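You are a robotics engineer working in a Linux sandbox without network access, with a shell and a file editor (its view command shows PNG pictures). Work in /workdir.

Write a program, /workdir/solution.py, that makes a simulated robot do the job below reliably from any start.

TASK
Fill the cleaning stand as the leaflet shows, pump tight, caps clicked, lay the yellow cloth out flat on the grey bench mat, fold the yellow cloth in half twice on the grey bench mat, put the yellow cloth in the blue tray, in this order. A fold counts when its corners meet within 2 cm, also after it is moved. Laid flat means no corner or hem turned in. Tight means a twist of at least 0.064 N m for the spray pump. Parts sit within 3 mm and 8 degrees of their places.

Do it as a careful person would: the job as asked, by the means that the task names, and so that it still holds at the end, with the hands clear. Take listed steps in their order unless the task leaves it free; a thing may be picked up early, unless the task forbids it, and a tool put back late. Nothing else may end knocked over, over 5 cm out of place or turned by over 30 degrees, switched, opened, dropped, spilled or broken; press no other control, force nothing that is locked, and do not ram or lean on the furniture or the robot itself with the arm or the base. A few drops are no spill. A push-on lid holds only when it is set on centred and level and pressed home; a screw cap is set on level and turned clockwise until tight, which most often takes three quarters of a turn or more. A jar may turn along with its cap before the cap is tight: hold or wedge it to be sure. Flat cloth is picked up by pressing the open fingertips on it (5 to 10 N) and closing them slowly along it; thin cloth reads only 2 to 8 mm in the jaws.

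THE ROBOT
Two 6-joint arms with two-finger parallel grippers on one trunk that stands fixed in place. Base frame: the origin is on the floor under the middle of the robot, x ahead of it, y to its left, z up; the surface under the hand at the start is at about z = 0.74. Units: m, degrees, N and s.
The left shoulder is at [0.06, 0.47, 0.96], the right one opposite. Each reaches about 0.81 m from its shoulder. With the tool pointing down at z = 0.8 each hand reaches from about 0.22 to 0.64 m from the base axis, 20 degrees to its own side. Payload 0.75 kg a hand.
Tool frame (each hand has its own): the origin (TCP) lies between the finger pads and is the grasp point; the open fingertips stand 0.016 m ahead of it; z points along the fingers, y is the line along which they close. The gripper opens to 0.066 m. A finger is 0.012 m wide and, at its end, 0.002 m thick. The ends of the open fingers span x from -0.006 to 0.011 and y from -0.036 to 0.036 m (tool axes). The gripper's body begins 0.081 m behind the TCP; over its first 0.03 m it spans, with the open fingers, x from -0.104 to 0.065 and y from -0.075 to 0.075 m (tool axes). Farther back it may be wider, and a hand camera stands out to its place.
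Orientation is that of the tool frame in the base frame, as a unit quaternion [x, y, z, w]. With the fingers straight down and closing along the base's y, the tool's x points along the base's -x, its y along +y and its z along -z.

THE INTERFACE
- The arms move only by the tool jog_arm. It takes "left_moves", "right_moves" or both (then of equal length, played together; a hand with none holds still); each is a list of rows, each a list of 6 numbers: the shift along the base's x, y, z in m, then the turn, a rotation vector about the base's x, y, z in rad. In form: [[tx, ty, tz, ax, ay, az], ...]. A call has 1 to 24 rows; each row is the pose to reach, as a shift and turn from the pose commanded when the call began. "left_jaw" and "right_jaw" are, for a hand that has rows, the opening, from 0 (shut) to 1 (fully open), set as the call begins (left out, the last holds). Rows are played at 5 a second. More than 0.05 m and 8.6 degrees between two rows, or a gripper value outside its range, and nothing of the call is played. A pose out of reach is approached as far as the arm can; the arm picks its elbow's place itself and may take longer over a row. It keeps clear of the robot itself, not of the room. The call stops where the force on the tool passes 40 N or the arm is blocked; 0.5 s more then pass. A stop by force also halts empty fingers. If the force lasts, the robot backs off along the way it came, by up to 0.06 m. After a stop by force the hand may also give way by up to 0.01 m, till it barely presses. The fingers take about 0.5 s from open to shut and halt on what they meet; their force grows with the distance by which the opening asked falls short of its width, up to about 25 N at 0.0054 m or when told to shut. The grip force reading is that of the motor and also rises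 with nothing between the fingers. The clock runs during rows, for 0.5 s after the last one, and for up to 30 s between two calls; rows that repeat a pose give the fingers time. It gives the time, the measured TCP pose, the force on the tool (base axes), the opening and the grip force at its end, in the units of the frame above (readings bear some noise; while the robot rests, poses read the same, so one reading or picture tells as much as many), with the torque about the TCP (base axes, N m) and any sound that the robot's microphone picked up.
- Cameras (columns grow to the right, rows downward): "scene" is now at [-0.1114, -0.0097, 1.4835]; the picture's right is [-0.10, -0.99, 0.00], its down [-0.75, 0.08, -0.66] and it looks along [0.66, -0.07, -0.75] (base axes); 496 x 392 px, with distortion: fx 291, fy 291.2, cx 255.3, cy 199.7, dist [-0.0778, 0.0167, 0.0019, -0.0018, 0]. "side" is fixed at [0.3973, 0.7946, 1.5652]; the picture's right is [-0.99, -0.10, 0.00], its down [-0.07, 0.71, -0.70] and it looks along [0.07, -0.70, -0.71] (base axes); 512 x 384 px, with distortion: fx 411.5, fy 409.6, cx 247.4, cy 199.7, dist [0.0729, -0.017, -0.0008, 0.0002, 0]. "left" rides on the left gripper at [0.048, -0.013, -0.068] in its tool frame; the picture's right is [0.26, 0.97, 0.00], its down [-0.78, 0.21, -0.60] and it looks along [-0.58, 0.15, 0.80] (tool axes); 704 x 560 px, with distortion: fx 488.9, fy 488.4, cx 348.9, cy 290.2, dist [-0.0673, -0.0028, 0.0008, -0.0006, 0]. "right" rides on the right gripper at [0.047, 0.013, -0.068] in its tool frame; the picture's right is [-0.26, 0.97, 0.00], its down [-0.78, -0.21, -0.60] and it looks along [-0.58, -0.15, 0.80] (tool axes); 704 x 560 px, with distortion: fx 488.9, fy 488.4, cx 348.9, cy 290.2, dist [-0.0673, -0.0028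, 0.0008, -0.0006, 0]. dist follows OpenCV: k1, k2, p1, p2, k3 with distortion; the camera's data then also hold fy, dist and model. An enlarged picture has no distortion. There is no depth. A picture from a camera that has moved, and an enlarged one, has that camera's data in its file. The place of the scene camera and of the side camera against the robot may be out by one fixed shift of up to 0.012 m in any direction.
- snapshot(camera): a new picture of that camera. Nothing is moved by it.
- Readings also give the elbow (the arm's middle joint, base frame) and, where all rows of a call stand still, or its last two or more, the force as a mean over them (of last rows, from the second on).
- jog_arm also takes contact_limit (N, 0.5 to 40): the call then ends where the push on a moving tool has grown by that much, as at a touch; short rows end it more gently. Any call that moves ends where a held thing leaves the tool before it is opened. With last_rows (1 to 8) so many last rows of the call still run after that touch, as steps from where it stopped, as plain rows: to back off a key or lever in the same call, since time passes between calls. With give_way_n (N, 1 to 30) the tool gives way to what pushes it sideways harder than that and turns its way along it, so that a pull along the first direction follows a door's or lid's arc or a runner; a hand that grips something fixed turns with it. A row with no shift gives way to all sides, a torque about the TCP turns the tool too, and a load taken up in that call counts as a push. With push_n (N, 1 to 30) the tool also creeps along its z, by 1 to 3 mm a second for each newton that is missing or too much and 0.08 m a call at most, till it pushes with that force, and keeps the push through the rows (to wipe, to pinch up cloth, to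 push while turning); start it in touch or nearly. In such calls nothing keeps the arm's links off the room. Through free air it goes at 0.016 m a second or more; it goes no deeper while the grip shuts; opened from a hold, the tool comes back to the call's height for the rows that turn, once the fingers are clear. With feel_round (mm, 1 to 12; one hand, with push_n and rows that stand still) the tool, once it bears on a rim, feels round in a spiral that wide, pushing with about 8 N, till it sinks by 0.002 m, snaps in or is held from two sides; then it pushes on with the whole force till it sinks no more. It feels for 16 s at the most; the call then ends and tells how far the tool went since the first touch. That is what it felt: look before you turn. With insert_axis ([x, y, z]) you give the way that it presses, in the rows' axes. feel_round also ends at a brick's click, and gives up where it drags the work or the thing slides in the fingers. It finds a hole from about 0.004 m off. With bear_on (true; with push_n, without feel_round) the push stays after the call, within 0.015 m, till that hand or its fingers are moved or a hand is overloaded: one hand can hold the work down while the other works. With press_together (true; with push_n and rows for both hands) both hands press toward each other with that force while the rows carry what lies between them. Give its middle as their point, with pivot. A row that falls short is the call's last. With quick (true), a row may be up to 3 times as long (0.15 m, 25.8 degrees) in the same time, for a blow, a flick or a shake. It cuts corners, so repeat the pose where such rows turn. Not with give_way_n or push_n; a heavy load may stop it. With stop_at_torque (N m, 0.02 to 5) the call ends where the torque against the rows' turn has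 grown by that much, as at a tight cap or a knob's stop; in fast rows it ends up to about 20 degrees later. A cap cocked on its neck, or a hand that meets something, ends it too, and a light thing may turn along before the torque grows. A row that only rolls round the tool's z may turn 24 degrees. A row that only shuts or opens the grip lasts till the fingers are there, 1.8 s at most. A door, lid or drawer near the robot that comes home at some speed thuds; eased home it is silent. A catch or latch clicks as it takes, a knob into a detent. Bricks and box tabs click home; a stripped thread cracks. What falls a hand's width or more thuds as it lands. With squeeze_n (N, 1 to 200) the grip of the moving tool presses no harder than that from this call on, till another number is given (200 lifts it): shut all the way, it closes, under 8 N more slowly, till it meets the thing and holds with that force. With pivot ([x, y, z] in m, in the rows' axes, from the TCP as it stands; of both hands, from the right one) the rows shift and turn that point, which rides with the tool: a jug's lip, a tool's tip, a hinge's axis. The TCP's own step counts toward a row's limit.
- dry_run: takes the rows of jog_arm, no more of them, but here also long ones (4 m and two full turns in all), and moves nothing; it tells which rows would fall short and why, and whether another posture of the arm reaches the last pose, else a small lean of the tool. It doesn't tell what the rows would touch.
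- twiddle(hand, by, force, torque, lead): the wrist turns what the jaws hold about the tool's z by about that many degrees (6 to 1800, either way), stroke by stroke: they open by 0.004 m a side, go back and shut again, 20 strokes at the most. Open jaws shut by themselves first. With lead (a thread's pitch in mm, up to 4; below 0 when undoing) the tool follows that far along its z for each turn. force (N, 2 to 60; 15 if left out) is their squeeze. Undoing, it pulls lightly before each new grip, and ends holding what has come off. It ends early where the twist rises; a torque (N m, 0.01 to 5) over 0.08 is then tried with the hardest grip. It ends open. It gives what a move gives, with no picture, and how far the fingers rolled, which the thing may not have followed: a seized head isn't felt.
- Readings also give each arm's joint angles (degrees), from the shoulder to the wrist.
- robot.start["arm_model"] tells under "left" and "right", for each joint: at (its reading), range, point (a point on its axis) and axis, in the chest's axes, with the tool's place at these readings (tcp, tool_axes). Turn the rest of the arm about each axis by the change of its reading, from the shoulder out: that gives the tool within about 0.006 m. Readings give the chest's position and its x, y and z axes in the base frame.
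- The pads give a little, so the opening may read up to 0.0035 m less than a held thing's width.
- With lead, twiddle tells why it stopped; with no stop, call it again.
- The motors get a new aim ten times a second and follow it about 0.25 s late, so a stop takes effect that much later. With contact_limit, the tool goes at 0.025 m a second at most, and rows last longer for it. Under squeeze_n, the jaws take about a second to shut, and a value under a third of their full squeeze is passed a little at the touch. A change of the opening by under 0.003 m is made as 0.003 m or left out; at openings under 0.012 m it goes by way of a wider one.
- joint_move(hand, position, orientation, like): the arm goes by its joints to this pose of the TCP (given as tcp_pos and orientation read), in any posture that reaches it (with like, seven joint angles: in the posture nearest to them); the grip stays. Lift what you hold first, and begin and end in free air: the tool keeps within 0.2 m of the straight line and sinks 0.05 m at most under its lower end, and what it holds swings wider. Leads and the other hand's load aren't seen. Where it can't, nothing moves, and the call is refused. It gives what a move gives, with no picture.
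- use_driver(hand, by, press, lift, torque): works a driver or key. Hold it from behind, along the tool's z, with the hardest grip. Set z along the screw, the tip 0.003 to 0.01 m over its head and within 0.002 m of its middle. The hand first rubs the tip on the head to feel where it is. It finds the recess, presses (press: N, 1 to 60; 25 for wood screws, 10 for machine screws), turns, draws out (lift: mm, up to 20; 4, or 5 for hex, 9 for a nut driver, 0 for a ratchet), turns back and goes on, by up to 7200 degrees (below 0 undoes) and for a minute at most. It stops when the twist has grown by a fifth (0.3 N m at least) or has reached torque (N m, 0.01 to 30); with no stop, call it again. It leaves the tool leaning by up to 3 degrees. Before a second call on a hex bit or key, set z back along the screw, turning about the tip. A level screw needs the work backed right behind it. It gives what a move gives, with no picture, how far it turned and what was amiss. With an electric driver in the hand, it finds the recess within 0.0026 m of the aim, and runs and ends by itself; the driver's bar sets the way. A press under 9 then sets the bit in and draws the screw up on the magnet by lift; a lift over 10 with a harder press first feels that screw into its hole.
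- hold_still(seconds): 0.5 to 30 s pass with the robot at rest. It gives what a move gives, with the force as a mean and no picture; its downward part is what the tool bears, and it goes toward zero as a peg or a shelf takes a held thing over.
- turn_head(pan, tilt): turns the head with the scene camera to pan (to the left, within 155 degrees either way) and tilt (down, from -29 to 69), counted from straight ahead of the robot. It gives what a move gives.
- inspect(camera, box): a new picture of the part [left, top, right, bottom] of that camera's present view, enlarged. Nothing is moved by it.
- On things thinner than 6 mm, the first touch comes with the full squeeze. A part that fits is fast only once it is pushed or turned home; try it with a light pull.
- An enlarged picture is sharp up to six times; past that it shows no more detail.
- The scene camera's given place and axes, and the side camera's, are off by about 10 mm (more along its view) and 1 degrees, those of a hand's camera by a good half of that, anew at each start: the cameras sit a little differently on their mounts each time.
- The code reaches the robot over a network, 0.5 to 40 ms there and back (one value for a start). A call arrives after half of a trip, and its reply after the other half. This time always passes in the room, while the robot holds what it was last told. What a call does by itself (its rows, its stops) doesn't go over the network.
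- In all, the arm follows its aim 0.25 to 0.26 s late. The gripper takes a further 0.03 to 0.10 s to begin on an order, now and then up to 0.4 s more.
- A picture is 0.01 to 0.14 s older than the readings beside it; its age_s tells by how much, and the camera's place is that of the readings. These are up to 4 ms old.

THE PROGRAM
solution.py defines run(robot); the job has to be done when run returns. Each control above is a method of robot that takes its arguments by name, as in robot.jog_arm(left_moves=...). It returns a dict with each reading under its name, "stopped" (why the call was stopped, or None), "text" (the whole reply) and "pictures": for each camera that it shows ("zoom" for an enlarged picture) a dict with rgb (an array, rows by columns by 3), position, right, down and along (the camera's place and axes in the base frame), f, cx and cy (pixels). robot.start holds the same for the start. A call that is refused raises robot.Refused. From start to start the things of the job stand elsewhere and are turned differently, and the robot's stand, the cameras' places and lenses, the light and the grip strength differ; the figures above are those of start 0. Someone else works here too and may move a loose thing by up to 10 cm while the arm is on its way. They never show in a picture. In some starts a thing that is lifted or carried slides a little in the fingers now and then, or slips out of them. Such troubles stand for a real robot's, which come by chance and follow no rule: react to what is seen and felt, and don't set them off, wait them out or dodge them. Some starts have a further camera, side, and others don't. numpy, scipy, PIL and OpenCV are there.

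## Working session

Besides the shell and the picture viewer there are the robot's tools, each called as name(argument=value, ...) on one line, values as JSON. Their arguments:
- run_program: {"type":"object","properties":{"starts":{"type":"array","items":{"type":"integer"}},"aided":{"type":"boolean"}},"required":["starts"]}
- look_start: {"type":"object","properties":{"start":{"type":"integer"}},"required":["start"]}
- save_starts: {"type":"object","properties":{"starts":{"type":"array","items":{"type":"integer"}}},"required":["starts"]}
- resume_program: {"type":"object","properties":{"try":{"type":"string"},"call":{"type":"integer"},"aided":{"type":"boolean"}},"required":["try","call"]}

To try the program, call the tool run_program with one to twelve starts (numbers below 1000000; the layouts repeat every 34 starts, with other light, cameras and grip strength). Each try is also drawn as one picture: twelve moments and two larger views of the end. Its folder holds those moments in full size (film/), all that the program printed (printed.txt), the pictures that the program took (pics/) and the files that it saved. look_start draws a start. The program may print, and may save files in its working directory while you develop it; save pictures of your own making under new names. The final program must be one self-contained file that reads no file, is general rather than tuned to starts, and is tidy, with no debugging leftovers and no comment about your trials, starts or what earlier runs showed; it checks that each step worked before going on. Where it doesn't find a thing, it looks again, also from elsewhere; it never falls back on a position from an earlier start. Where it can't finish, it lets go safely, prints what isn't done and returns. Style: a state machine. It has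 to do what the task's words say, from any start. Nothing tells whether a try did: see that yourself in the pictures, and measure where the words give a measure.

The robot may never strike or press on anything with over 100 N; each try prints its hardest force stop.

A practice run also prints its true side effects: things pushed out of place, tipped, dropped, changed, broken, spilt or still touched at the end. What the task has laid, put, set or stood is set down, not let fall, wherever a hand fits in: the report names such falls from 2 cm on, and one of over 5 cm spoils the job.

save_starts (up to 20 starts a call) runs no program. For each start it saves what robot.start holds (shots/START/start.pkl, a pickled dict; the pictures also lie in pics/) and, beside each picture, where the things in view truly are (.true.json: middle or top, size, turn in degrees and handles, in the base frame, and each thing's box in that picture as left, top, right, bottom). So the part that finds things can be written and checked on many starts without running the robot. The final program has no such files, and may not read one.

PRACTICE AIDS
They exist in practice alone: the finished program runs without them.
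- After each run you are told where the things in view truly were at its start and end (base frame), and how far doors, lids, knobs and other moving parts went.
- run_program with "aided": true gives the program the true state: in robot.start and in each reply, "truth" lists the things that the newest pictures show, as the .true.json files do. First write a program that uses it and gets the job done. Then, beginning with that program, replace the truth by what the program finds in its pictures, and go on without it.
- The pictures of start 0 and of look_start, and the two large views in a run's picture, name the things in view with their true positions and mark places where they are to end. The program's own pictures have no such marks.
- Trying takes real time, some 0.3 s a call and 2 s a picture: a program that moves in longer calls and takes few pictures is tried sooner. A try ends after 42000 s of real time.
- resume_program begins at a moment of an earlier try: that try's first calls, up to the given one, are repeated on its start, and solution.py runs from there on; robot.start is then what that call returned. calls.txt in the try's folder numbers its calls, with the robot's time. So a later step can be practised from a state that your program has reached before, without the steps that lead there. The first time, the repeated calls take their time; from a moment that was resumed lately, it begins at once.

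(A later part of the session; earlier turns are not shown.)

```bash
cd /workdir; python3 dev/t_sp.py 014; for s in 105 108 116 124; do echo == $s; grep -E "FOLD|flaps|ends|corner |TRUE (folded|judge|stack|taken)|Trouble" runs/014_start$s/notes.txt | awk '/FOLD.* 0.0$/{p=1} p' | sed 's/np.float64//g; s/array//g' | cut -c1-190; done
```

```text
start105 !the spray pump is not whe !the swab tube does not go !no grip on the swab tube [414s] 0.32 H220 0.86 H248 1.0 F276 0.52 F303 !the left hand cannot hold 0.28 T329 0.28 |Not done: mount the spray pump, tighten the spray pump, moun |END wall 2193 cpu 163
start107 !the pump has slipped in t [285s] 0.31 H226 !the move was stopped 0.33 H251 0.37 H284 0.95 H313 0.97 F341s 0.58 H369 0.95 H398 0.92 H427 !the move was stopped 0.92 H436 !the move was stopped 0.92 H445 0.97 H475 |Not done: lay the cloth out flat, fold the cloth, fold the c |END wall 3280 cpu 38
start108 !the pump has slipped in t [314s] 0.23 H248 0.95 H276 !the move was stopped 0.26 H306 !the move was stopped 0.23 D332 0.28 H350 0.97 H378 1.0 F408 0.55 F438 0.27 T463 0.26 |The job is done. |END wall 3205 cpu 35
start114 !the spray pump needs anot !the spray pump is not whe !the pump has slipped in t !the dust blower does not [380s] 0.36 H269 1.0 F297s 0.52 H327 0.47 S356 0.44 D374 0.27 H391 0.31 H420 0.38 H446 |Not done: lay the cloth out flat, fold the cloth, fold the c |END wall 3172 cpu 74
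start116 !the pump has slipped in t [367s] 0.34 H272 0.41 H304 0.98 F332s 0.56 H363 1.0 F392 0.51 F419 0.26 T444 0.28 |The job is done. |END wall 2503 cpu 35
start124 !the spray pump does not s !the dust blower does not [441s] 0.24 H341 0.4 H374 0.61 H405 0.97 H434 1.0 F464 0.5 F494 |Not done: fold the cloth again, put the cloth in the tray. |END wall 2808 cpu 41
start126 !the pump has slipped in t [317s] 0.24 H253 0.81 H281 0.97 H309 0.97 H339 1.0 H369 0.99 H398 0.99 H428 0.98 H456 |Not done: click the green cap, lay the cloth out flat, fold  |END wall 3196 cpu 32
start127 !the pump has slipped in t !the dust blower does not [541s] 0.25 H385 0.44 H419 !the move was stopped !the left hand cannot hold 0.2 D454 0.37 H471 !the move was stopped 0.37 H480 !the move was stopped |Not done: tighten the spray pump, lay the cloth out flat, fo |END wall 2211 cpu 38
== 105
[276 507s]   FOLD {'left': ([0.29, 0.01, 0.74]), 'right': ([ 0.3 , -0.25,  0.74])} 0.035 {'left': (0, 0.016), 'right': (1, 0.016)} 0.0
[279 510s]   corner left [-0.09 -1.11  0.  ]
[279 510s]   corner right [ 0.21 -3.4   0.  ]
[288 524s]   TRUE taken open 0.93 top 0.791 [ 548   36  746  559 -260  743  297 -270  779  288   23  777] d01 12 23 30 02 13 [296 265 293 262 397 393]
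[288 524s]   flaps {'left': ((33.515565457692105), (15.164652356137186)), 'right': ((35.32767447780483), (-16.59745638896648))}
[291 526s]   ends ['left', 'right'] [([ 3.18, -5.59]), ([ 0.08, -4.08])]
[294 529s]   ends ['left', 'right'] [([ 1.34, -0.56]), ([-1.81,  0.06])]
[296 532s]   TRUE folded open 0.52 top 0.773 [ 458   30  746  464 -265  743  429 -263  757  426   27  758] d01 12 23 30 02 13 [295  38 290  34 295 295]
[303 539s]   TRUE judge open 0.52 top 0.76 [ 458   30  745  465 -265  743  463 -262  756  455   28  760] d01 12 23 30 02 13 [295  13 290  15 292 294]
[303 539s]   FOLD {'left': ([0.43, 0.02, 0.74])} 0.035 {'left': (0, 0.025)} 0.0
[305 543s]   corner left [-1.46 -1.19  0.  ]
[314 552s]   TRUE taken open 0.48 top 0.799 [ 452   18  790  469 -252  743  467 -250  755  452   23  799] d01 12 23 30 02 13 [275  12 277  10 271 281]
[314 552s]   flaps {'left': ((35.40495001321004), (25.932519561053894))}
[316 554s]   ends ['left'] [None, None]
[317 554s]   ends ['scene'] [([ 23.26, -30.94]), ([ 22.98, -15.87])]
[319 557s]   ends ['left'] [None, None]
[320 557s]   ends ['scene'] [([ 1.56, -0.82]), ([-0.13,  0.83])]
[322 560s]   TRUE folded open 0.28 top 0.788 [ 486 -141  779  485 -201  743  483 -200  755  486 -129  779] d01 12 23 30 02 13 [70 12 75 12 64 81]
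[323 561s] Trouble in fold: the left hand cannot hold the cloth where it has to.
[329 570s]   TRUE judge open 0.28 top 0.789 [ 500 -163  763  490 -189  743  490 -187  751  474 -185  762] d01 12 23 30 02 13 [34  8 20 34 29 25]
[332 574s]   corner right [-2.42 -8.29  0.  ]
[341 582s]   TRUE taken open 0.25 top 0.81 [ 498 -165  809  479 -173  784  483 -173  794  472 -180  810] d01 12 23 30 02 13 [32 11 21 30 23 28]
[343 585s]   TRUE stack up open 0.14 top 0.962 [ 484 -127  959  465 -141  937  468 -139  946  455 -142  962] d01 12 23 30 02 13 [32 10 21 33 24 27]
[347 594s]   TRUE stack down open 0.26 top 0.797 [ 506 -395  795  489 -414  771  492 -413  780  480 -417  797] d01 12 23 30 02 13 [35 10 21 34 27 28]
[352 600s]   TRUE judge open 0.28 top 0.787 [ 521 -406  765  518 -433  750  522 -437  755  510 -438  766] d01 12 23 30 02 13 [31  8 16 34 33 19]
== 108
[408 587s]   FOLD {'left': ([0.26, 0.09, 0.74]), 'right': ([ 0.29, -0.17,  0.74])} 0.035 {'left': (0, 0.016), 'right': (1, 0.016)} 0.0
[411 591s]   corner left [0.77 1.76 0.  ]
[411 591s]   corner right [ 1.79 -2.26  0.  ]
[421 609s]   TRUE taken open 0.9 top 0.793 [ 294 -179  782  243  105  779  514  142  743  554 -151  743] d01 12 23 30 02 13 [289 276 296 264 391 404]
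[421 609s]   flaps {'left': ((32.76496212289663), (4.809135332806756)), 'right': ((33.52385876820223), (-15.88568299676917))}
[424 612s]   ends ['left', 'right'] [None, None]
[425 612s]   ends ['scene'] [([-20.52,  15.88]), None]
[428 615s]   ends ['left', 'right'] [None, None]
[429 615s]   ends ['scene'] [None, None]
[431 617s]   TRUE folded open 0.54 top 0.772 [ 402 -141  761  353  145  757  441  129  743  443 -165  743] d01 12 23 30 02 13 [290  91 294  51 273 323]
[438 624s]   TRUE judge open 0.55 top 0.764 [ 440 -135  759  399  154  757  442  129  743  443 -165  743] d01 12 23 30 02 13 [292  52 294  34 264 322]
[438 624s]   FOLD {'left': ([0.41, 0.11, 0.74])} 0.035 {'left': (0, 0.025)} 0.0
[440 628s]   corner left [0.26 3.6  0.  ]
[449 638s]   TRUE taken open 0.51 top 0.791 [ 448 -110  758  402  154  781  432  119  787  452 -140  744] d01 12 23 30 02 13 [269  46 263  33 231 301]
[449 638s]   flaps {'left': ((34.379248908291785), (25.469597027101482))}
[451 640s]   ends ['left'] [None, None]
[452 640s]   ends ['scene'] [([20.24, -9.35]), ([ 15.97, -11.53])]
[454 643s]   ends ['left'] [([1.09, 1.72]), None]
[455 643s]   ends ['scene'] [([1.09, 1.72]), ([1.79, 0.21])]
[457 646s]   TRUE folded open 0.27 top 0.807 [464 -34 751 431   5 790 458 -23 773 465 -63 744] d01 12 23 30 02 13 [64 42 50 30 25 89]
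[463 653s]   TRUE judge open 0.27 top 0.792 [464 -34 751 442 -60 788 463 -51 757 465 -63 744] d01 12 23 30 02 13 [50 39 18 30 18 50]
[466 657s]   corner right [-2.23 -6.11  0.  ]
[477 672s]   TRUE taken open 0.24 top 0.814 [467 -38 796 440 -72 814 452 -57 814 450 -52 799] d01 12 23 30 02 13 [47 19 16 22 30 27]
[479 675s]   TRUE stack up open 0.12 top 0.962 [449 -13 943 415 -41 961 428 -26 962 430 -23 947] d01 12 23 30 02 13 [48 20 15 22 31 27]
[483 684s]   TRUE stack down open 0.25 top 0.796 [ 458 -356  770  425 -386  796  438 -370  794  439 -369  779] d01 12 23 30 02 13 [52 21 15 25 34 28]
[488 690s]   TRUE judge open 0.26 top 0.792 [ 463 -362  753  445 -396  779  460 -381  759  465 -392  752] d01 12 23 30 02 13 [46 29 14 30 20 34]
== 116
[392 542s]   FOLD {'left': ([0.3 , 0.03, 0.74]), 'right': ([ 0.3 , -0.23,  0.74])} 0.035 {'left': (0, 0.016), 'right': (1, 0.016)} 0.0
[395 546s]   corner left [-0.15  0.14  0.  ]
[395 546s]   corner right [ 1.26 -0.55  0.  ]
[404 562s]   TRUE taken open 0.9 top 0.802 [ 297 -237  802  292   50  788  544   63  745  560 -231  747] d01 12 23 30 02 13 [287 256 294 269 393 390]
[404 562s]   flaps {'left': ((34.91209818300441), (17.141211581806886)), 'right': ((35.9202849539217), (-17.563161800504))}
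[407 564s]   ends ['left', 'right'] [([-3.72, 10.17]), ([11.41, 13.91])]
[410 567s]   ends ['left', 'right'] [([ 2.55, -1.  ]), ([-0.79,  0.87])]
[412 570s]   TRUE folded open 0.5 top 0.78 [ 444 -224  780  431   59  769  464   64  745  477 -228  747] d01 12 23 30 02 13 [284  41 292  47 291 291]
[419 577s]   TRUE judge open 0.51 top 0.761 [ 476 -225  749  466   62  754  464   64  744  477 -228  743] d01 12 23 30 02 13 [287  10 292   7 289 290]
[419 577s]   FOLD {'left': ([0.4 , 0.04, 0.74])} 0.035 {'left': (0, 0.07)} 0.0
[421 581s]   corner left [ 1.86 -1.21  0.  ]
[430 590s]   TRUE taken open 0.47 top 0.8 [ 477 -210  749  463   62  791  456   56  775  478 -214  743] d01 12 23 30 02 13 [276  18 273   7 268 281]
[430 590s]   flaps {'left': ((33.637901416731765), (70.64613751213564))}
[432 593s]   ends ['left'] [None, None]
[433 593s]   ends ['scene'] [([ -3.74, -13.03]), ([ -6.16, -25.12])]
[435 596s]   ends ['left'] [([-0.1 , -1.64]), None]
[436 596s]   ends ['scene'] [([-0.1 , -1.64]), ([-1.  ,  0.79])]
[438 598s]   TRUE folded open 0.26 top 0.791 [ 474 -127  749  456  -89  791  437  -80  784  475 -130  743] d01 12 23 30 02 13 [59 22 75  7 69 66]
[444 606s]   TRUE judge open 0.26 top 0.787 [ 474 -135  749  462 -141  756  453 -115  764  475 -138  743] d01 12 23 30 02 13 [15 29 38  7 33 19]
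[447 610s]   corner right [ 7.76 -0.51  0.  ]
[457 621s]   TRUE taken open 0.23 top 0.818 [ 464 -129  810  453 -138  818  459 -125  802  462 -127  795] d01 12 23 30 02 13 [16 21  8 15 10 27]
[459 624s]   TRUE stack up open 0.13 top 0.96 [ 431 -103  953  417 -110  960  427  -99  944  432 -102  938] d01 12 23 30 02 13 [17 22  8 15 11 28]
[463 633s]   TRUE stack down open 0.26 top 0.795 [ 490 -420  788  476 -427  795  486 -416  778  491 -419  772] d01 12 23 30 02 13 [17 23  8 16 11 29]
[468 639s]   TRUE judge open 0.28 top 0.774 [ 522 -447  758  503 -453  769  500 -430  767  521 -439  750] d01 12 23 30 02 13 [23 23 28 11 29 30]
== 124
[464 647s]   FOLD {'left': ([ 0.29, -0.06,  0.74]), 'right': ([ 0.29, -0.32,  0.74])} 0.035 {'left': (0, 0.016), 'right': (1, 0.016)} 0.0
[467 651s]   corner left [0.21 0.89 0.  ]
[467 651s]   corner right [-4.89  7.09  0.  ]
[478 668s]   TRUE taken open 0.9 top 0.818 [ 543 -332  743  524  -37  743  281  -50  802  282 -332  818] d01 12 23 30 02 13 [296 250 282 272 389 389]
[478 668s]   flaps {'left': ((34.96077025145521), (15.12490452099687)), 'right': ((35.45492532583943), (-15.49968863194456))}
[481 670s]   ends ['left', 'right'] [None, ([ 6.55, 14.55])]
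[482 670s]   ends ['scene'] [None, ([ 6.55, 14.55])]
[485 673s]   ends ['left', 'right'] [([-14.68,  -1.63]), ([-2.95,  0.93])]
[487 676s]   TRUE folded open 0.5 top 0.783 [ 455 -328  743  438  -33  743  405  -41  768  423 -327  783] d01 12 23 30 02 13 [295  42 287  51 292 297]
[494 684s]   TRUE judge open 0.5 top 0.762 [ 455 -327  743  444  -34  743  446  -36  749  457 -329  748] d01 12 23 30 02 13 [293   7 293   6 291 295]
[494 684s]   FOLD {'right': ([ 0.41, -0.05,  0.74])} 0.035 {'right': (0, 0.045)} 0.0
[496 688s]   corner right [1.28 1.34 0.  ]
[505 698s]   TRUE taken open 0.48 top 0.806 [ 459 -309  743  429  -27  776  453  -37  800  460 -309  749] d01 12 23 30 02 13 [286  35 277   6 278 285]
[505 698s]   flaps {'right': ((35.52593814326392), (45.39973215961049))}
[507 700s]   ends ['right'] [([  1.52, -15.54]), None]
[508 700s]   ends ['scene'] [([  1.52, -15.54]), ([  1.88, -10.78])]
[510 703s]   ends ['right'] [None, None]
[511 703s]   ends ['scene'] [([2.02, 1.75]), ([0.03, 0.28])]
[513 705s]   TRUE folded open 0.25 top 0.798 [ 458 -232  743  444 -172  765  464 -207  793  460 -233  749] d01 12 23 30 02 13 [65 49 51  6 56 65]
```

```bash
cd /workdir; ls runs/014_start116/img | tail -32 | tr '\n' ' '; echo; tail -12 runs/014_start124/notes.txt | cut -c1-200; python3 dev/mont.py /tmp/m1.png 4 400 runs/014_start116/img/04{12,15,16,19,30,33,36,38,41,44,57,59,63,68}.png
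```

```text
0387.png 0391.png 0392.png 0394.png 0395.png 0404.png 0406.png 0407.png 0409.png 0410.png 0412.png 0415.png 0416.png 0418.png 0419.png 0421.png 0430.png 0432.png 0433.png 0435.png 0436.png 0438.png 0441.png 0443.png 0444.png 0445.png 0447.png 0457.png 0459.png 0463.png 0467.png 0468.png 
[508 700s]   ends ['scene'] [array([  1.52, -15.54]), array([  1.88, -10.78])]
[509 703s]   swept [('right', array([-0.88, -0.35, -1.43]), 0.0065)]
[510 703s]   ends ['right'] [None, None]
[511 703s]   ends ['scene'] [array([2.02, 1.75]), array([0.03, 0.28])]
[512 705s]   swept [('right', array([-0.65, -0.93, -0.79]), 0.0065)]
[513 705s]   TRUE folded open 0.25 top 0.798 [ 458 -232  743  444 -172  765  464 -207  793  460 -233  749] d01 12 23 30 02 13 [65 49 51  6 56 65]
[515 709s]   swept [('right', array([-0.19, -0.19, -1.24]), 0.0245)]
[516 709s] STATE judge_cloth dust blower
[516 709s] LATE
[516 709s] STATE finish dust blower
[520 717s] Not done: fold the cloth again, put the cloth in the tray.
[520 717s] END wall 2808 cpu 41
```

View /tmp/m1.png

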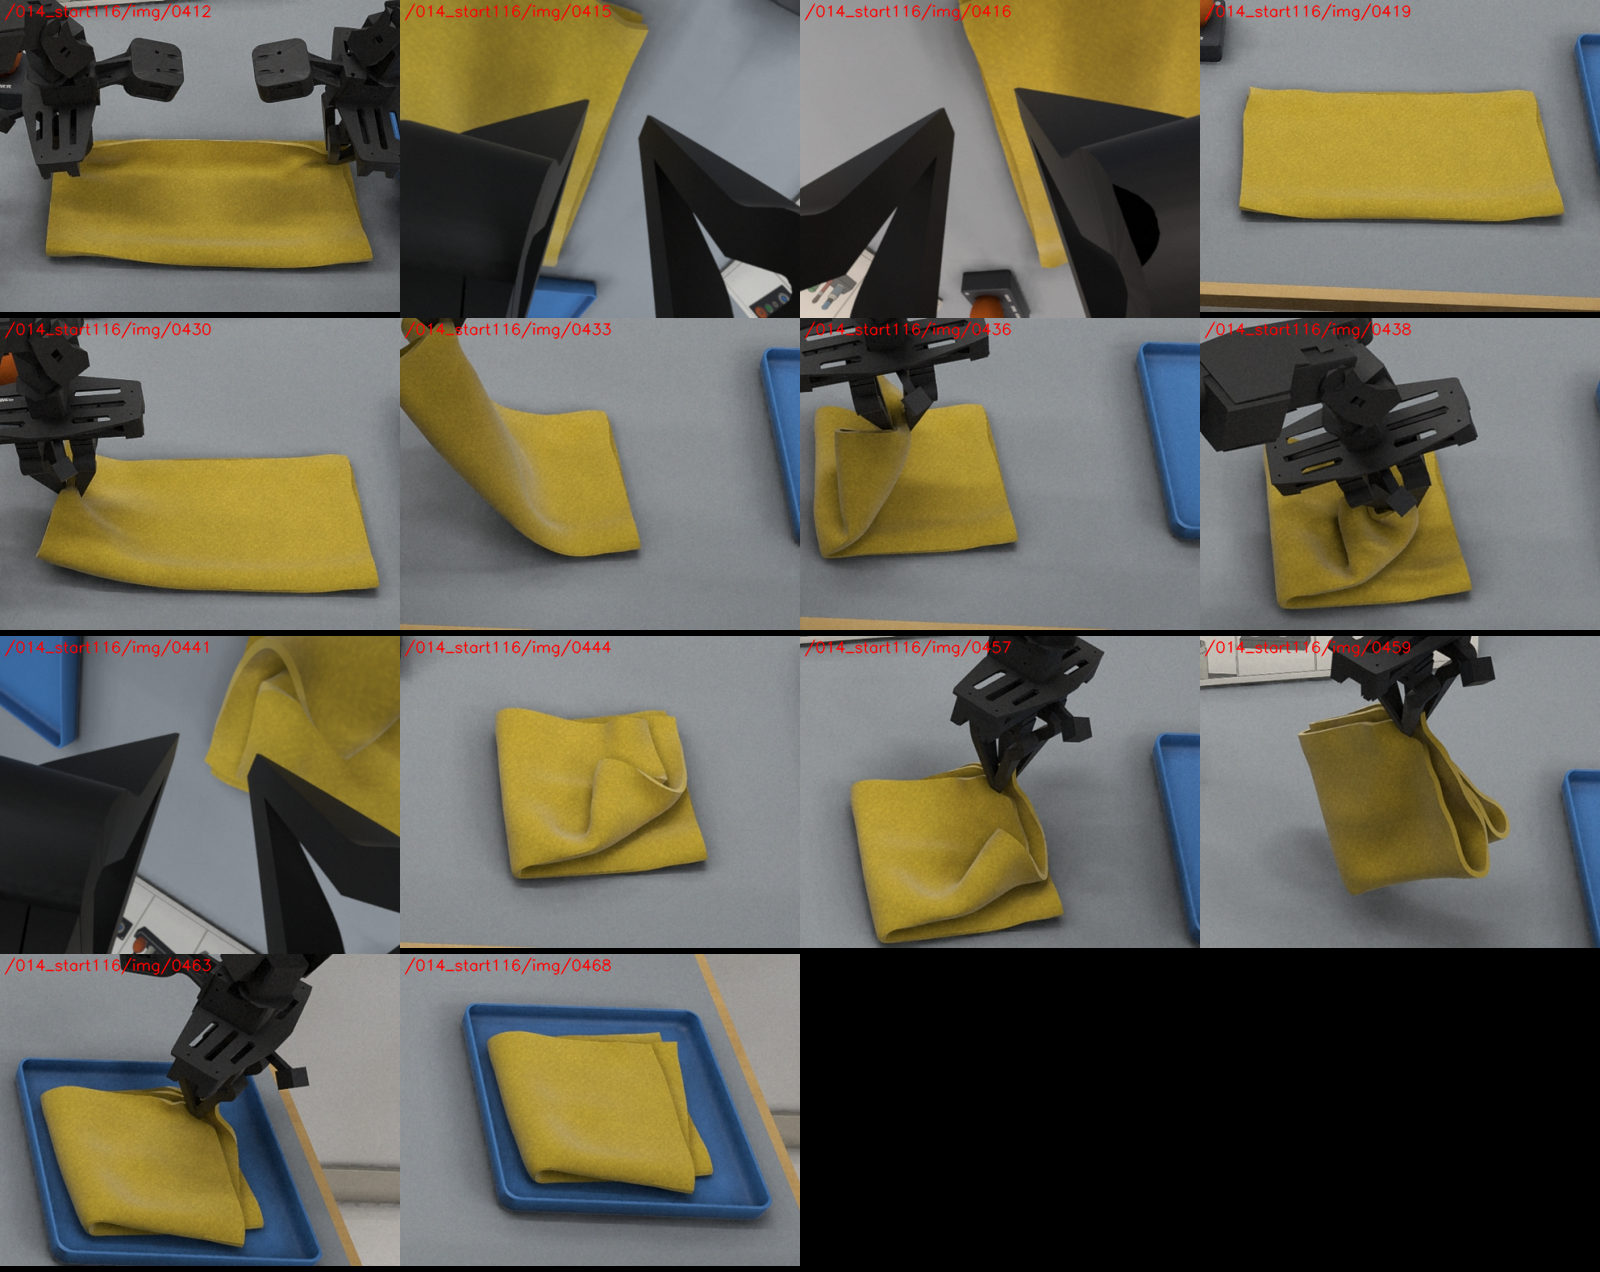

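```bash
cd /workdir; python3 dev/mont.py /tmp/m1.png 5 330 runs/014_start105/img/0{303,314,317,320,322,329,341,343,347,352}.png runs/014_start108/img/0{408,431,438,457,463,477,479,483,488}.png runs/014_start124/img/0{494,505,508,511,513}.png
```

```text
(no output)
```

View /tmp/m1.png

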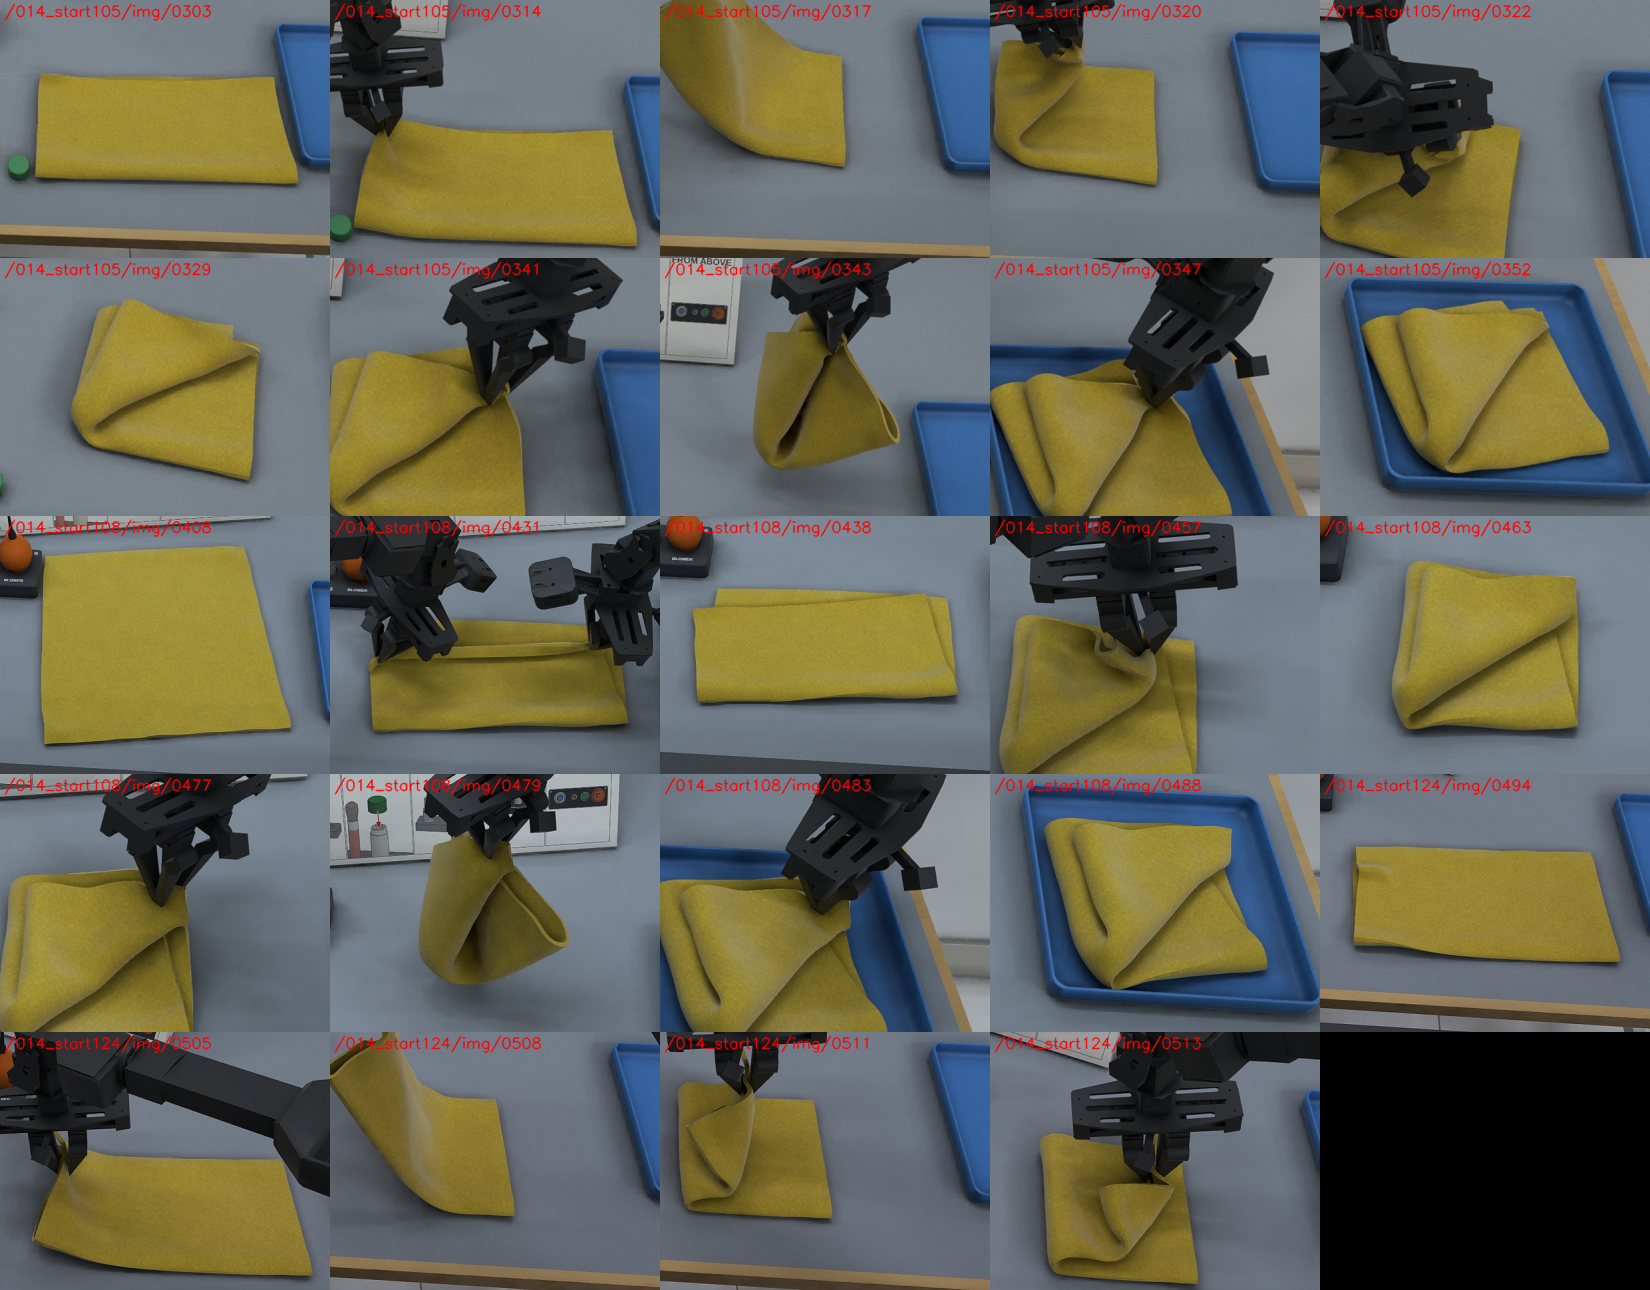

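```bash
cd /workdir; grep -n -A28 "def fold_second" parts_013/p85_cloth.py | cut -c1-170; python3 dev/t_sp.py 013 | cut -c1-420; cat dev/t_cplan.py
```

```text
328:    def fold_second(self, outline):
329-        """One hand brings one end of the folded strip to the other."""
330-        options = [(np.roll(outline.quad(), -first, 0), {hand: 0.5}) for first in (1, 3) for hand in HANDS]
331-        self.fold(*min(options, key=lambda option: sum(pinch.cost for pinch in self.plan_fold(*option, 2).values())), 2)
332-
333-    def stow(self, outline):
334-        """Lift the folded cloth by its open side and lay it down in the tray."""
335-        quad, tray = outline.quad(), self.bench.things["tray"].pose
336-        middles = (quad + np.roll(quad, -1, 0)) / 2
337-        edge = middles[(middles @ self.open_side).argmax()]
338-        inward = unit(quad.mean(0) - edge)
339-        way = max((tray.R @ heading(k * np.pi / 2) for k in range(4)), key=lambda way: -way @ inward)
340-        turning = wrap(bearing(-way) - bearing(inward))
341-        pinches = {"right": self.plan_pinch("right", Pinch(edge + inward * 0.02, inward, 4, 0.05), 30)}
342-        if not pinches["right"].tool:
343-            raise Trouble("the folded cloth is out of reach")
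344-        waypoints = [self.posed(pinches, {"right": pinches["right"].spot + inward * 0.09 + UP * 0.18})]
345-        waypoints += [self.posed(pinches, {"right": tray.p + way * along + UP * z}, turning)
346-                      for along, z in ((-0.09, 0.18), (-0.08, 0.115), (0.005, 0.055), (0.045, 0.022))]
347-        self.check_hem(pinches)
348-        self.take(pinches)
349-        self.sweep(waypoints[:1], 0.02)
350-        probe("stack up")
351-        self.sweep(waypoints[1:], 0.02)
352-        probe("stack down")
353-        self.let_go()
354-        self.open_side = way
355-
356-
start1 [285s] 0.33 H205 0.52 H233 1.0 F258s 0.51 F283s 0.27 T305 0.29 |The job is done. |END wall 1806 cpu 26
start10 !the pump has slipped out [380s] 0.24 D285 0.47 H302 0.78 H327 0.76 H351 0.79 H376 1.0 F402s 0.49 F425s 0.27 T446 0.27 |Not done: tighten the spray pump. |END wall 2867 cpu 32
start15 [301s] 0.24 H199 !the right hand finds no c !joint_move was refused 0.38 H235 1.0 F260s 0.49 F283s 0.28 T304 0.28 |The job is done. |END wall 1872 cpu 25
start16 !the fingers did not get r !the move was stopped !the spray pump is not whe [380s] 0.37 H238 0.88 H267 0.98 F294s 0.51 F319s 0.26 T343 0.26 |Not done: mount the spray pump, tighten the spray pump, moun |END wall 2199 cpu 92
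start25 !the fingers did not get r [360s] 0.25 H260 0.53 H292 0.87 H318 !jog_arm was refused 0.28 H348 !jog_arm was refused 0.37 D379 0.31 H396 0.41 H424 0.48 H452 0.44 H477 0.43 H502 0.45 H529 0.56 H558 0.55 H586 0.55 H614 0.54 H642 0.54 H670 0.54 H698 0.54 H726 0.55 H755 0.53 H783 0.53 D812 0.32 D832 0.25 H852 !there is no room to lay t 0.27 D879 0.36 |Not done: lay the cloth out flat, fold the cloth, fold the c |E
start38 !the pump has slipped out [287s] 0.37 H209 0.95 H237 0.99 F262s !the hands would come too 0.99 F285s !the hands would come too 0.98 F308s 0.54 F331s 0.29 T352 0.29 |The job is done. |END wall 2168 cpu 28
start71 !the pump has slipped out [329s] 0.32 H220 !jog_arm was refused !joint_move was refused !jog_arm was refused !joint_move was refused |Not done: lay the cloth out flat, fold the cloth, fold the c |END wall 1657 cpu 36
start8 !the pump has slipped out !the fingers did not get r !the pump has slipped out !the green cap is not wher [383s] 0.35 D278 0.65 H295 1.0 F321s 0.51 F345s 0.27 T366 0.26 |Not done: tighten the spray pump. |END wall 2154 cpu 29
"""cloth planning on all layouts from true corners"""
from t_plan import *
np.set_printoptions(precision=2,suppress=True,linewidth=200)
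sol.note=lambda *a:None
class C:
    def __init__(s,p,e1,e2): s.place=at_height(p,0.743); s.edges=np.array([unit(at_height(e1,0)),unit(at_height(e2,0))]); s.inward=unit(s.edges.sum(0)); s.quality=1
class O:
    def __init__(s,q): s.q=q
    def quad(s): return s.q
class Stop(Exception): pass
class FakeCell:
    class calibration:
        offsets=staticmethod(lambda h:np.zeros(6))
def tilt(P): return '%d'%round(angle_between(P.R[:,2],-UP)/DEG)
def stop(*a): raise Stop
for s in (map(int,sys.argv[1:]) if len(sys.argv)>1 else range(34)):
    b,tr=layout(s); T=truth(s); t0=time.time(); b.cell=FakeCell
    for n in MOUNTS: b.things[n].pose=seat_of(n,b.things[MOUNTS[n][0]])
    F=Folder(b); pl=F.work_place(); out='%2d t %.2f %.2f pl %.3f %+.3f '%(s,*tr[:2],pl[0],pl[1]-tr[1])
    c=np.array(T['yellow cloth']['own_corners']); a=unit(at_height(c[2]-c[3],0)); n=np.cross(UP,a)
    c3,c2=C(c[3],a,n),C(c[2],n,-a)
    try: p,w=F.plan_hang(pl,c3,c2); out+='| hang '+' '.join('%d/%s'%(bearing(-x.tool.R[:,0])/DEG,tilt(x.tool)) for x in p.values())
    except Trouble as e: out+='| nohang '+str(e)[4:16]
    for st in (0,1):
        try: p,w=cheapest(F.plan_drag,[(h,pl,c3,st) for h in HANDS]); out+='| d%d '%st+' '.join(h[0] for h,x in p.items())
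        except Trouble as e: out+='| nodrag '+str(e)
    X,Y=AHEAD,LEFT; q=np.array([pl+Y*0.15,pl-Y*0.15,pl-Y*0.15+X*0.3,pl+Y*0.15+X*0.3])
    try:
        p,w=F.plan_hang(pl,C(q[0],-Y,X),C(q[1],X,Y)); out+='| again '+' '.join(tilt(x.tool) for x in p.values())
        w=F.plan_lay(p,pl,0.135,0); out+=' lay %.2f '%((w[0]['left']*TIP).p[0]-pl[0])+','.join(tilt(x['left']) for x in w)
        for half in (0.117,0.152): F.level_with(p,pl,half,0,0.15,HANGING+0.055)
        for st in TRAIL: F.posed({'right':p['right']},{'right':pl+st})
    except Trouble as e: out+='| noagain '+str(e)
    try:
        c,_,_,p=F.plan_fold(q,{'left':(0,BESIDE),'right':(1,BESIDE)},1); out+='| f1 %.0f '%c+' '.join(tilt(x.tool) for x in p.values())
        for dx,z in ((0.03,FOLD_LIFT),(0.05,0.11),(0.11,0.08),(0.17,0.017)): F.posed(p,{h:x.spot+X*dx+UP*z for h,x in p.items()},upright=False)
    except Trouble as e: out+=' !'+str(e)
    q=np.array([pl+Y*0.15+X*0.035,pl-Y*0.15+X*0.035,pl-Y*0.15+X*0.185,pl+Y*0.15+X*0.185]); out+='| f2'
    for f,e in ((3,0),(1,1)):
        for h in HANDS:
            try: out+=' %.0f'%F.plan_fold(np.roll(q,-f,0),{h:(e,STRIP_HOLD)},2)[0]
            except Trouble: out+=' -'
    q=np.array([pl+Y*0.035+X*0.035+Y*0.08,pl-Y*0.035+X*0.035,pl-Y*0.035+X*0.185,pl+Y*0.115+X*0.185]); F.peek=stop
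    try: F.stow(O(q))
    except Stop: out+='| stow ok'
    except Trouble as e: out+='| nostow '+str(e)
    print(out,'%.1fs'%(time.time()-t0),flush=True)
```

```bash
cd /workdir; cat parts/p65_bench.py parts/p70_plan.py
```

```text
# ---------------------------------------------------------------- the bench

PARKED = {"left": Pose([0.22, 0.56, 1.05], tool_down(0)), "right": Pose([0.24, -0.52, 1.05], tool_down(0))}
# Viewpoints round the stand: x from the stand, y, z and the hand's yaw in degrees.
VIEWPOINTS = {"left": [(-0.20, 0.46, 0.97, -50), (-0.30, 0.34, 1.03, -80), (-0.26, 0.17, 0.96, -5),
                       (-0.08, 0.10, 0.96, 60), (-0.07, 0.34, 0.99, -55)],
              "right": [(-0.07, -0.12, 0.96, 40), (-0.08, -0.12, 1.08, 120), (-0.07, -0.30, 0.96, 120),
                        (-0.23, -0.30, 1.02, 30), (-0.29, -0.14, 0.98, 70)]}
PLATFORM_EDGE = np.array([0.178, 0.862])  # x and z of the upper front edge of the robot's body
IN_REACH = np.min([length((CELLS - SHOULDER[hand])[..., :2]) for hand in HANDS], 0) < 0.76


class Bench:
    """Where the things on the bench are, and how much room there is between them."""

    def __init__(self, cell):
        self.cell = cell
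        self.things = {}
        self.mounted = set()
        self.mat = np.ones(CELLS.shape[:2], bool)
        self.heap = np.zeros(CELLS.shape[:2])

    def survey(self):
        """Look round the stand with all cameras, calibrate them, and find everything."""
        cell = self.cell
        cell.call("turn_head", pan=3, tilt=50)
        wide = cell.view("scene")
        guesses = likely_poses(FIXTURES["stand"][1], [wide], find_mat([wide]), 1)
        if not guesses:
            raise Trouble("the stand is not in sight")
        stand = guesses[0][1].p + UP * 0.03
        views = [cell.view("scene", stand + [-0.1, 0, 0], 0.27), cell.view("scene", stand + [0.1, -0.04, 0.08], 0.22)]
        views += self.look_round(stand)
        support = cell.calibration.solve(views)
        if any(sum(count >= 12 for view, count in zip(views, support) if view.camera == camera) < least
               for camera, least in (("scene", 1), ("left", 3), ("right", 3))):
            raise Trouble("the cameras do not see enough of the same features")
        wide.pose = cell.calibration.camera_pose("scene", wide.basis)
        for view in views + [wide]:
            cell.hide_arms(view)
        self.mat = find_mat([wide])
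        self.things = {"leaflet": find_leaflet(cell.calibration.landmarks, at_height(stand, TABLE), self.mat, wide)}
        views += self.overview()
        for name in list(FIXTURES) + list(PARTS):
            if not self.locate(name, views) and name in ("stand", "tray"):
                raise Trouble(f"the {name} is not in sight")

    def look_round(self, target):
        """Pictures of a place from both hands' cameras, taken from all sides."""
        cell, views = self.cell, []
        for spots in zip(*VIEWPOINTS.values()):
            cell.move_both({hand: looking_at(hand, [min(target[0], 0.62) + x, y, z], yaw * DEG, target + [0.02, 0, 0.02])
                            for hand, (x, y, z, yaw) in zip(VIEWPOINTS, spots)}, 0.045, dict.fromkeys(HANDS, JAW_SPAN))
            views += [cell.view(hand) for hand in HANDS]
        cell.move_both(PARKED, 0.045)
        return views

    def mat_point(self, ahead, right):
        """The point of the mat that far from its near left corner."""
        cells = CELLS[self.mat]
        return np.array([cells[:, 0].min() + ahead, cells[:, 1].max() - right, TABLE])

    def overview(self):
        """Enlarged pictures of the whole mat; they also tell where the cloth lies."""
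        views = [self.cell.view("scene", self.mat_point(0.21, right), 0.2) for right in (0.17, 0.46, 0.72)]
        self.mark_cloth(views)
        return views

    def mark_cloth(self, views):
        cloth = ndimage.binary_opening(votes(views, CELLS, 8, 0, "yellow") > 0.4)
        self.heap = np.minimum(0.006 * cloth + ndimage.distance_transform_edt(cloth) * CELL, 0.055)

    def open_cells(self, but):
        """The cells on and beside the mat on which no other thing is known to stand."""
        allowed = ndimage.binary_dilation(self.mat, iterations=4) & IN_REACH
        for name, thing in self.things.items():
            if name == "leaflet":
                local = thing.pose.local(CELLS)
                allowed &= (local[..., 2] > 0) | (np.abs(local[..., 1]) > LEAFLET.size[1] / 2)
            elif name != but and {name, but} - {"block", "post", "dust brush"}:
                allowed &= ~ndimage.binary_fill_holes(thing.distance(CELLS + UP * 0.011) < 0.004)
        return allowed

    def others(self, *but):
        return [thing for name, thing in self.things.items() if name not in but]

    def locate(self, name, views):
        """Search the views for a thing, in each way that it may rest; returns whether it was found."""
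        shape, *rests = FIXTURES[name] if name in FIXTURES else (PARTS[name].shape, *PARTS[name].rests)
        allowed, matches = self.open_cells(name), []
        for rest in rests:
            colour, edges, thing = search(shape, rest, views, allowed, self.others(name, "post"))
            if colour > 0.2 and edges > 0.33 or name == "tray" and colour > 0.4:
                matches.append((edges * colour ** 0.3, thing))
                if edges > 0.6:
                    break
        if not matches:
            self.things.pop(name, None)
            return False
        thing = self.things[name] = max(matches, key=lambda match: match[0])[1]
        if name == "dust brush" and "block" in self.things and "post" not in self.things:
            block = self.things["block"].pose.p
            self.things["post"] = Thing(POST, Pose(at_height(2 * block - thing.pose.p, TABLE), np.eye(3)))
        return True

    def find_again(self, name):
        """Search for a thing round its last place; where it is hidden, it counts as unmoved."""
        known = self.things[name]
        if not self.locate(name, [self.cell.view("scene", known.pose.p, 0.25)]):
            self.things[name] = known

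    def forget(self, name):
        self.things.pop(name, None)
        self.mounted.discard(name)

    def refresh(self, more_views=()):
        """Check that the loose parts are where they were, and search for those that are not."""
        views = self.overview() + list(more_views)
        for name in [name for name in PARTS if name in self.things and name not in self.mounted]:
            thing, others = Thing(PARTS[name].shape, self.things[name].pose), self.others(name)
            share = colour_share(name, thing, views, others)
            if share is not None and share < 0.3 and fit_edges(thing, views, table_freedom(thing, 2 * MM), others) < 0.45:
                del self.things[name]
        for name in PARTS:
            if name not in self.things:
                self.locate(name, views)

    def room(self, points, ignore=()):
        """How far each of the points keeps from the things and the robot's body."""
        heap = cell_values(self.heap, points) * ("cloth" not in ignore)
        room = np.where(heap > 0, np.maximum(points[:, 2] - TABLE - heap, 0.004), 1.0)
        room = np.minimum(room, length(np.maximum(points[:, ::2] - PLATFORM_EDGE, 0)))
        for name, thing in self.things.items():
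            if name not in ignore:
                room = np.minimum(room, thing.distance(points))
        return room

    def arm_room(self, hand, pose, width, ignore=()):
        """How far the arm keeps from everything; the fingers may come nearer than the rest, and reach the table."""
        points = arm_skin(hand, pose, width)
        fingers, rest = points[:len(FINGER_SKIN)], points[len(FINGER_SKIN):]
        rest = rest[(rest[:, 2] < TABLE + 0.18) | (self.things["leaflet"].distance(rest) < 0.05)]
        room = min(self.room(fingers, ignore).min(), 3 * (fingers[:, 2].min() - TABLE) + 0.008)
        return min(room, self.room(rest, ignore).min() - 0.006, rest[:, 2].min() - TABLE - 0.01) if len(rest) else room


# ---------------------------------------------------------------- planning grips and routes

HOVER = Pose([0.018, 0, -0.06], np.eye(3))
PICKING_GAPS, LEAVING_GAPS = (0.02, 0.008), (0.009,)
LEAST_ROOM, GOOD_ROOM = 0.0005, 0.012


def posture_cost(hand, pose):
    """How awkward the arm's posture is, counted like degrees of lean."""
    q = inverse(hand, pose) / DEG
    return abs(q[5]) / 20 + abs(q[3]) / 8 + max(0, 36 - q[2]) * 0.7 + max(0, q[4] - 105)


def pulled_in(hand, pose):
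    """The pose, brought toward the shoulder if the arm falls short of it."""
    inward = unit((SHOULDER[hand] - pose.p) * [1, 1, 0])
    for shift in np.arange(0, 0.15, 0.005):
        if inverse(hand, pose.shifted(inward * shift))[2] > 20 * DEG:
            break
    return pose.shifted(inward * shift)


class Stance:
    """A tool pose round a part, with the gap that the open fingers leave, and what it costs."""

    def __init__(self, cost, tool=None, gap=0.0):
        self.cost, self.tool, self.gap = cost, tool, gap


class Transfer:
    """A way to take a part from one pose to another."""

    def __init__(self, cost, hand, grip, pick, place):
        self.cost, self.hand, self.grip, self.pick, self.place = cost + pick.cost + place.cost, hand, grip, pick, place


def grips_between(name, start, end, mounting):
    """The grips, with their costs, that may serve to take a part from one pose to the other."""
    part, upright = PARTS[name], [abs(pose.R[2, 2]) > 0.7 for pose in (start, end)]
    if all(upright):
        leans = [(abs(lean) * (1 if lean >= 0 else 1.5), lean) for lean in range(-40, 41, 5)]
    elif any(upright):
        leans = [(abs(size - 46) + 12 * (lean > 0), lean) for size in range(38, 71, 8) for lean in (-size, size)]
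    else:
        leans = [(abs(size - 90), lean) for size in (66, 90, 110) for lean in (-size, size)]
    grips = []
    for k, (height, ahead) in enumerate(part.grips[:1 if mounting else None]):
        if not all(upright):
            ahead = max(ahead, 0.018 - part.shape.radius_at(height))
        grips += [(cost + 15 * k, Grip(name, lean * DEG, height, ahead)) for cost, lean in leans]
    return sorted(grips, key=lambda pair: pair[0])


class Planner:
    """Finds grips and routes that the arms can reach and that keep clear of the things."""

    def __init__(self, bench):
        self.bench = bench

    def stance(self, hand, grip, pose, gaps, rise, worst=np.inf, base=None):
        """The best stance round the axis of a part at that pose, which has to go up or down by rise there."""
        if abs(pose.R[2, 2]) > 0.7:
            rolls = [(0, roll) for roll in np.arange(0, 360, 12) * DEG]
        else:
            upward = bearing(pose.R.T @ UP * np.sign(-grip.held.R[2, 0]))
            rolls = [(abs(off) * 0.7, upward + off * DEG) for off in (-30, -15, 0, 15, 30)]
        tools = [(cost, pose * Pose(np.zeros(3), rot_z(roll)) * grip.held.inverse()) for cost, roll in rolls]
        tools = [(cost + posture_cost(hand, tool), tool) for cost, tool in tools if tool.R[2, 2] < -0.3 and all(
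            within_reach(hand, near) for near in (tool, tool.shifted(UP * rise), tool * HOVER))]
        best, ignore = Stance(worst), [grip.name, base]
        for (cost, tool), gap in itertools.product(sorted(tools, key=lambda pair: pair[0]), gaps):
            cost += (gaps[0] - gap) / MM
            if cost < best.cost:
                room = GOOD_ROOM
                for near in (tool, tool.toward(tool * HOVER, 0.4), tool * HOVER, tool.shifted(UP * rise)):
                    room = room if room < LEAST_ROOM else min(room, self.bench.arm_room(hand, near, grip.opening(gap), ignore))
                cost += 30 * (1 - room / GOOD_ROOM) + 40 * (room < 0.003)
                if room >= LEAST_ROOM and cost < best.cost:
                    best = Stance(cost, tool, gap)
        return best

    def transfer(self, name, start, end, rise, worst=np.inf):
        """The best single transfer of a part between two poses, or None; it has a rise where it is mounted."""
        best, base = None, MOUNTS[name][0] if rise and MOUNTS[name][0] in PARTS else None
        for (cost, grip), hand in itertools.product(grips_between(name, start, end, rise > 0), HANDS):
            limit = (best.cost if best else worst) - cost
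            if limit > 0:
                place = self.stance(hand, grip, end, LEAVING_GAPS, rise + 0.025, limit, base)
                pick = place.tool and self.stance(hand, grip, start, PICKING_GAPS, 0.03, limit - place.cost)
                if pick and pick.tool:
                    best = Transfer(cost, hand, grip, pick, place)
        return best

    def free_spots(self, name):
        """Roomy places on the mat that both hands reach, the nearest to the stand first."""
        bench = self.bench
        cells = CELLS[::8, ::8][ndimage.binary_erosion(bench.mat & (bench.heap == 0), iterations=10)[::8, ::8]]
        cells = cells[(bench.room(cells + UP * 0.02, [name]) > 0.055) & (cells[:, 0] > 0.27)]
        far = np.max([length((cells - SHOULDER[hand])[:, :2]) for hand in HANDS], 0)
        return cells[np.argsort(far + 0.3 * length(cells - bench.things["stand"].pose.p))]

    def relay(self, name, start, end, rise):
        """The first of two transfers by way of a free spot on the mat, or None."""
        rest, best = PARTS[name].rests[0 if name != "dust brush" else 1], None
        for spot in self.free_spots(name)[:40:4]:
            for yaw in rest.yaws[::4]:
                between = Pose(spot, rot_z(yaw)) * rest.pose
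                second = self.transfer(name, between, end, rise, best.cost if best else np.inf)
                first = second and self.transfer(name, start, between, 0, best.cost - second.cost if best else np.inf)
                if first:
                    first.cost += second.cost
                    best = first
            if best and best.cost < 70:
                break
        return best

    def route(self, hand, start, goal, width, load=None, step=0.04):
        """Poses that go up as far as is needed, across, and down to the goal; load is the grip on a part."""
        cargo = load.held.world(load.part.skin) if load else np.zeros((0, 3))
        ignore, lowest = [load.name] if load else [], np.r_[cargo, finger_skin(width)]

        def room(pose):
            own = self.bench.arm_room(hand, pose, width, ignore)
            return min(own, self.bench.room(pose.world(cargo), ignore).min(), pose.world(cargo)[:, 2].min() - TABLE) if load else own

        at_ends = [min(room(pose), 0.016) - 0.003 for pose in (start, goal)]
        for level in np.arange(0.02, 0.3, 0.02):
            tops = [pulled_in(hand, pose.shifted(UP * max(0, TABLE + level - pose.world(lowest)[:, 2].min())))
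                    for pose in (start, goal)]
            if any(room(pose) < least for end, top, least in zip((start, goal), tops, at_ends)
                   for pose in straight(hand, end, top, 0.015)):
                continue
            for way in (straight, by_joints):
                probes = way(hand, *tops, 0.015)
                if all(within_reach(hand, pose, 10 * DEG) for pose in probes) and all(
                        room(pose) > min(0.016, *(least + 0.4 * length(pose.p - end.p) for end, least in zip((start, goal), at_ends)))
                        for pose in probes):
                    legs = [straight(hand, start, tops[0], 0.03), way(hand, *tops, step), straight(hand, tops[1], goal, 0.03)]
                    return [leg for leg, (a, b) in zip(legs, ((start, tops[0]), tops, (tops[1], goal)))
                            if leg is legs[1] or length(a.p - b.p) > 0.002]
        raise Trouble(f"the {hand} hand finds no clear route")
```

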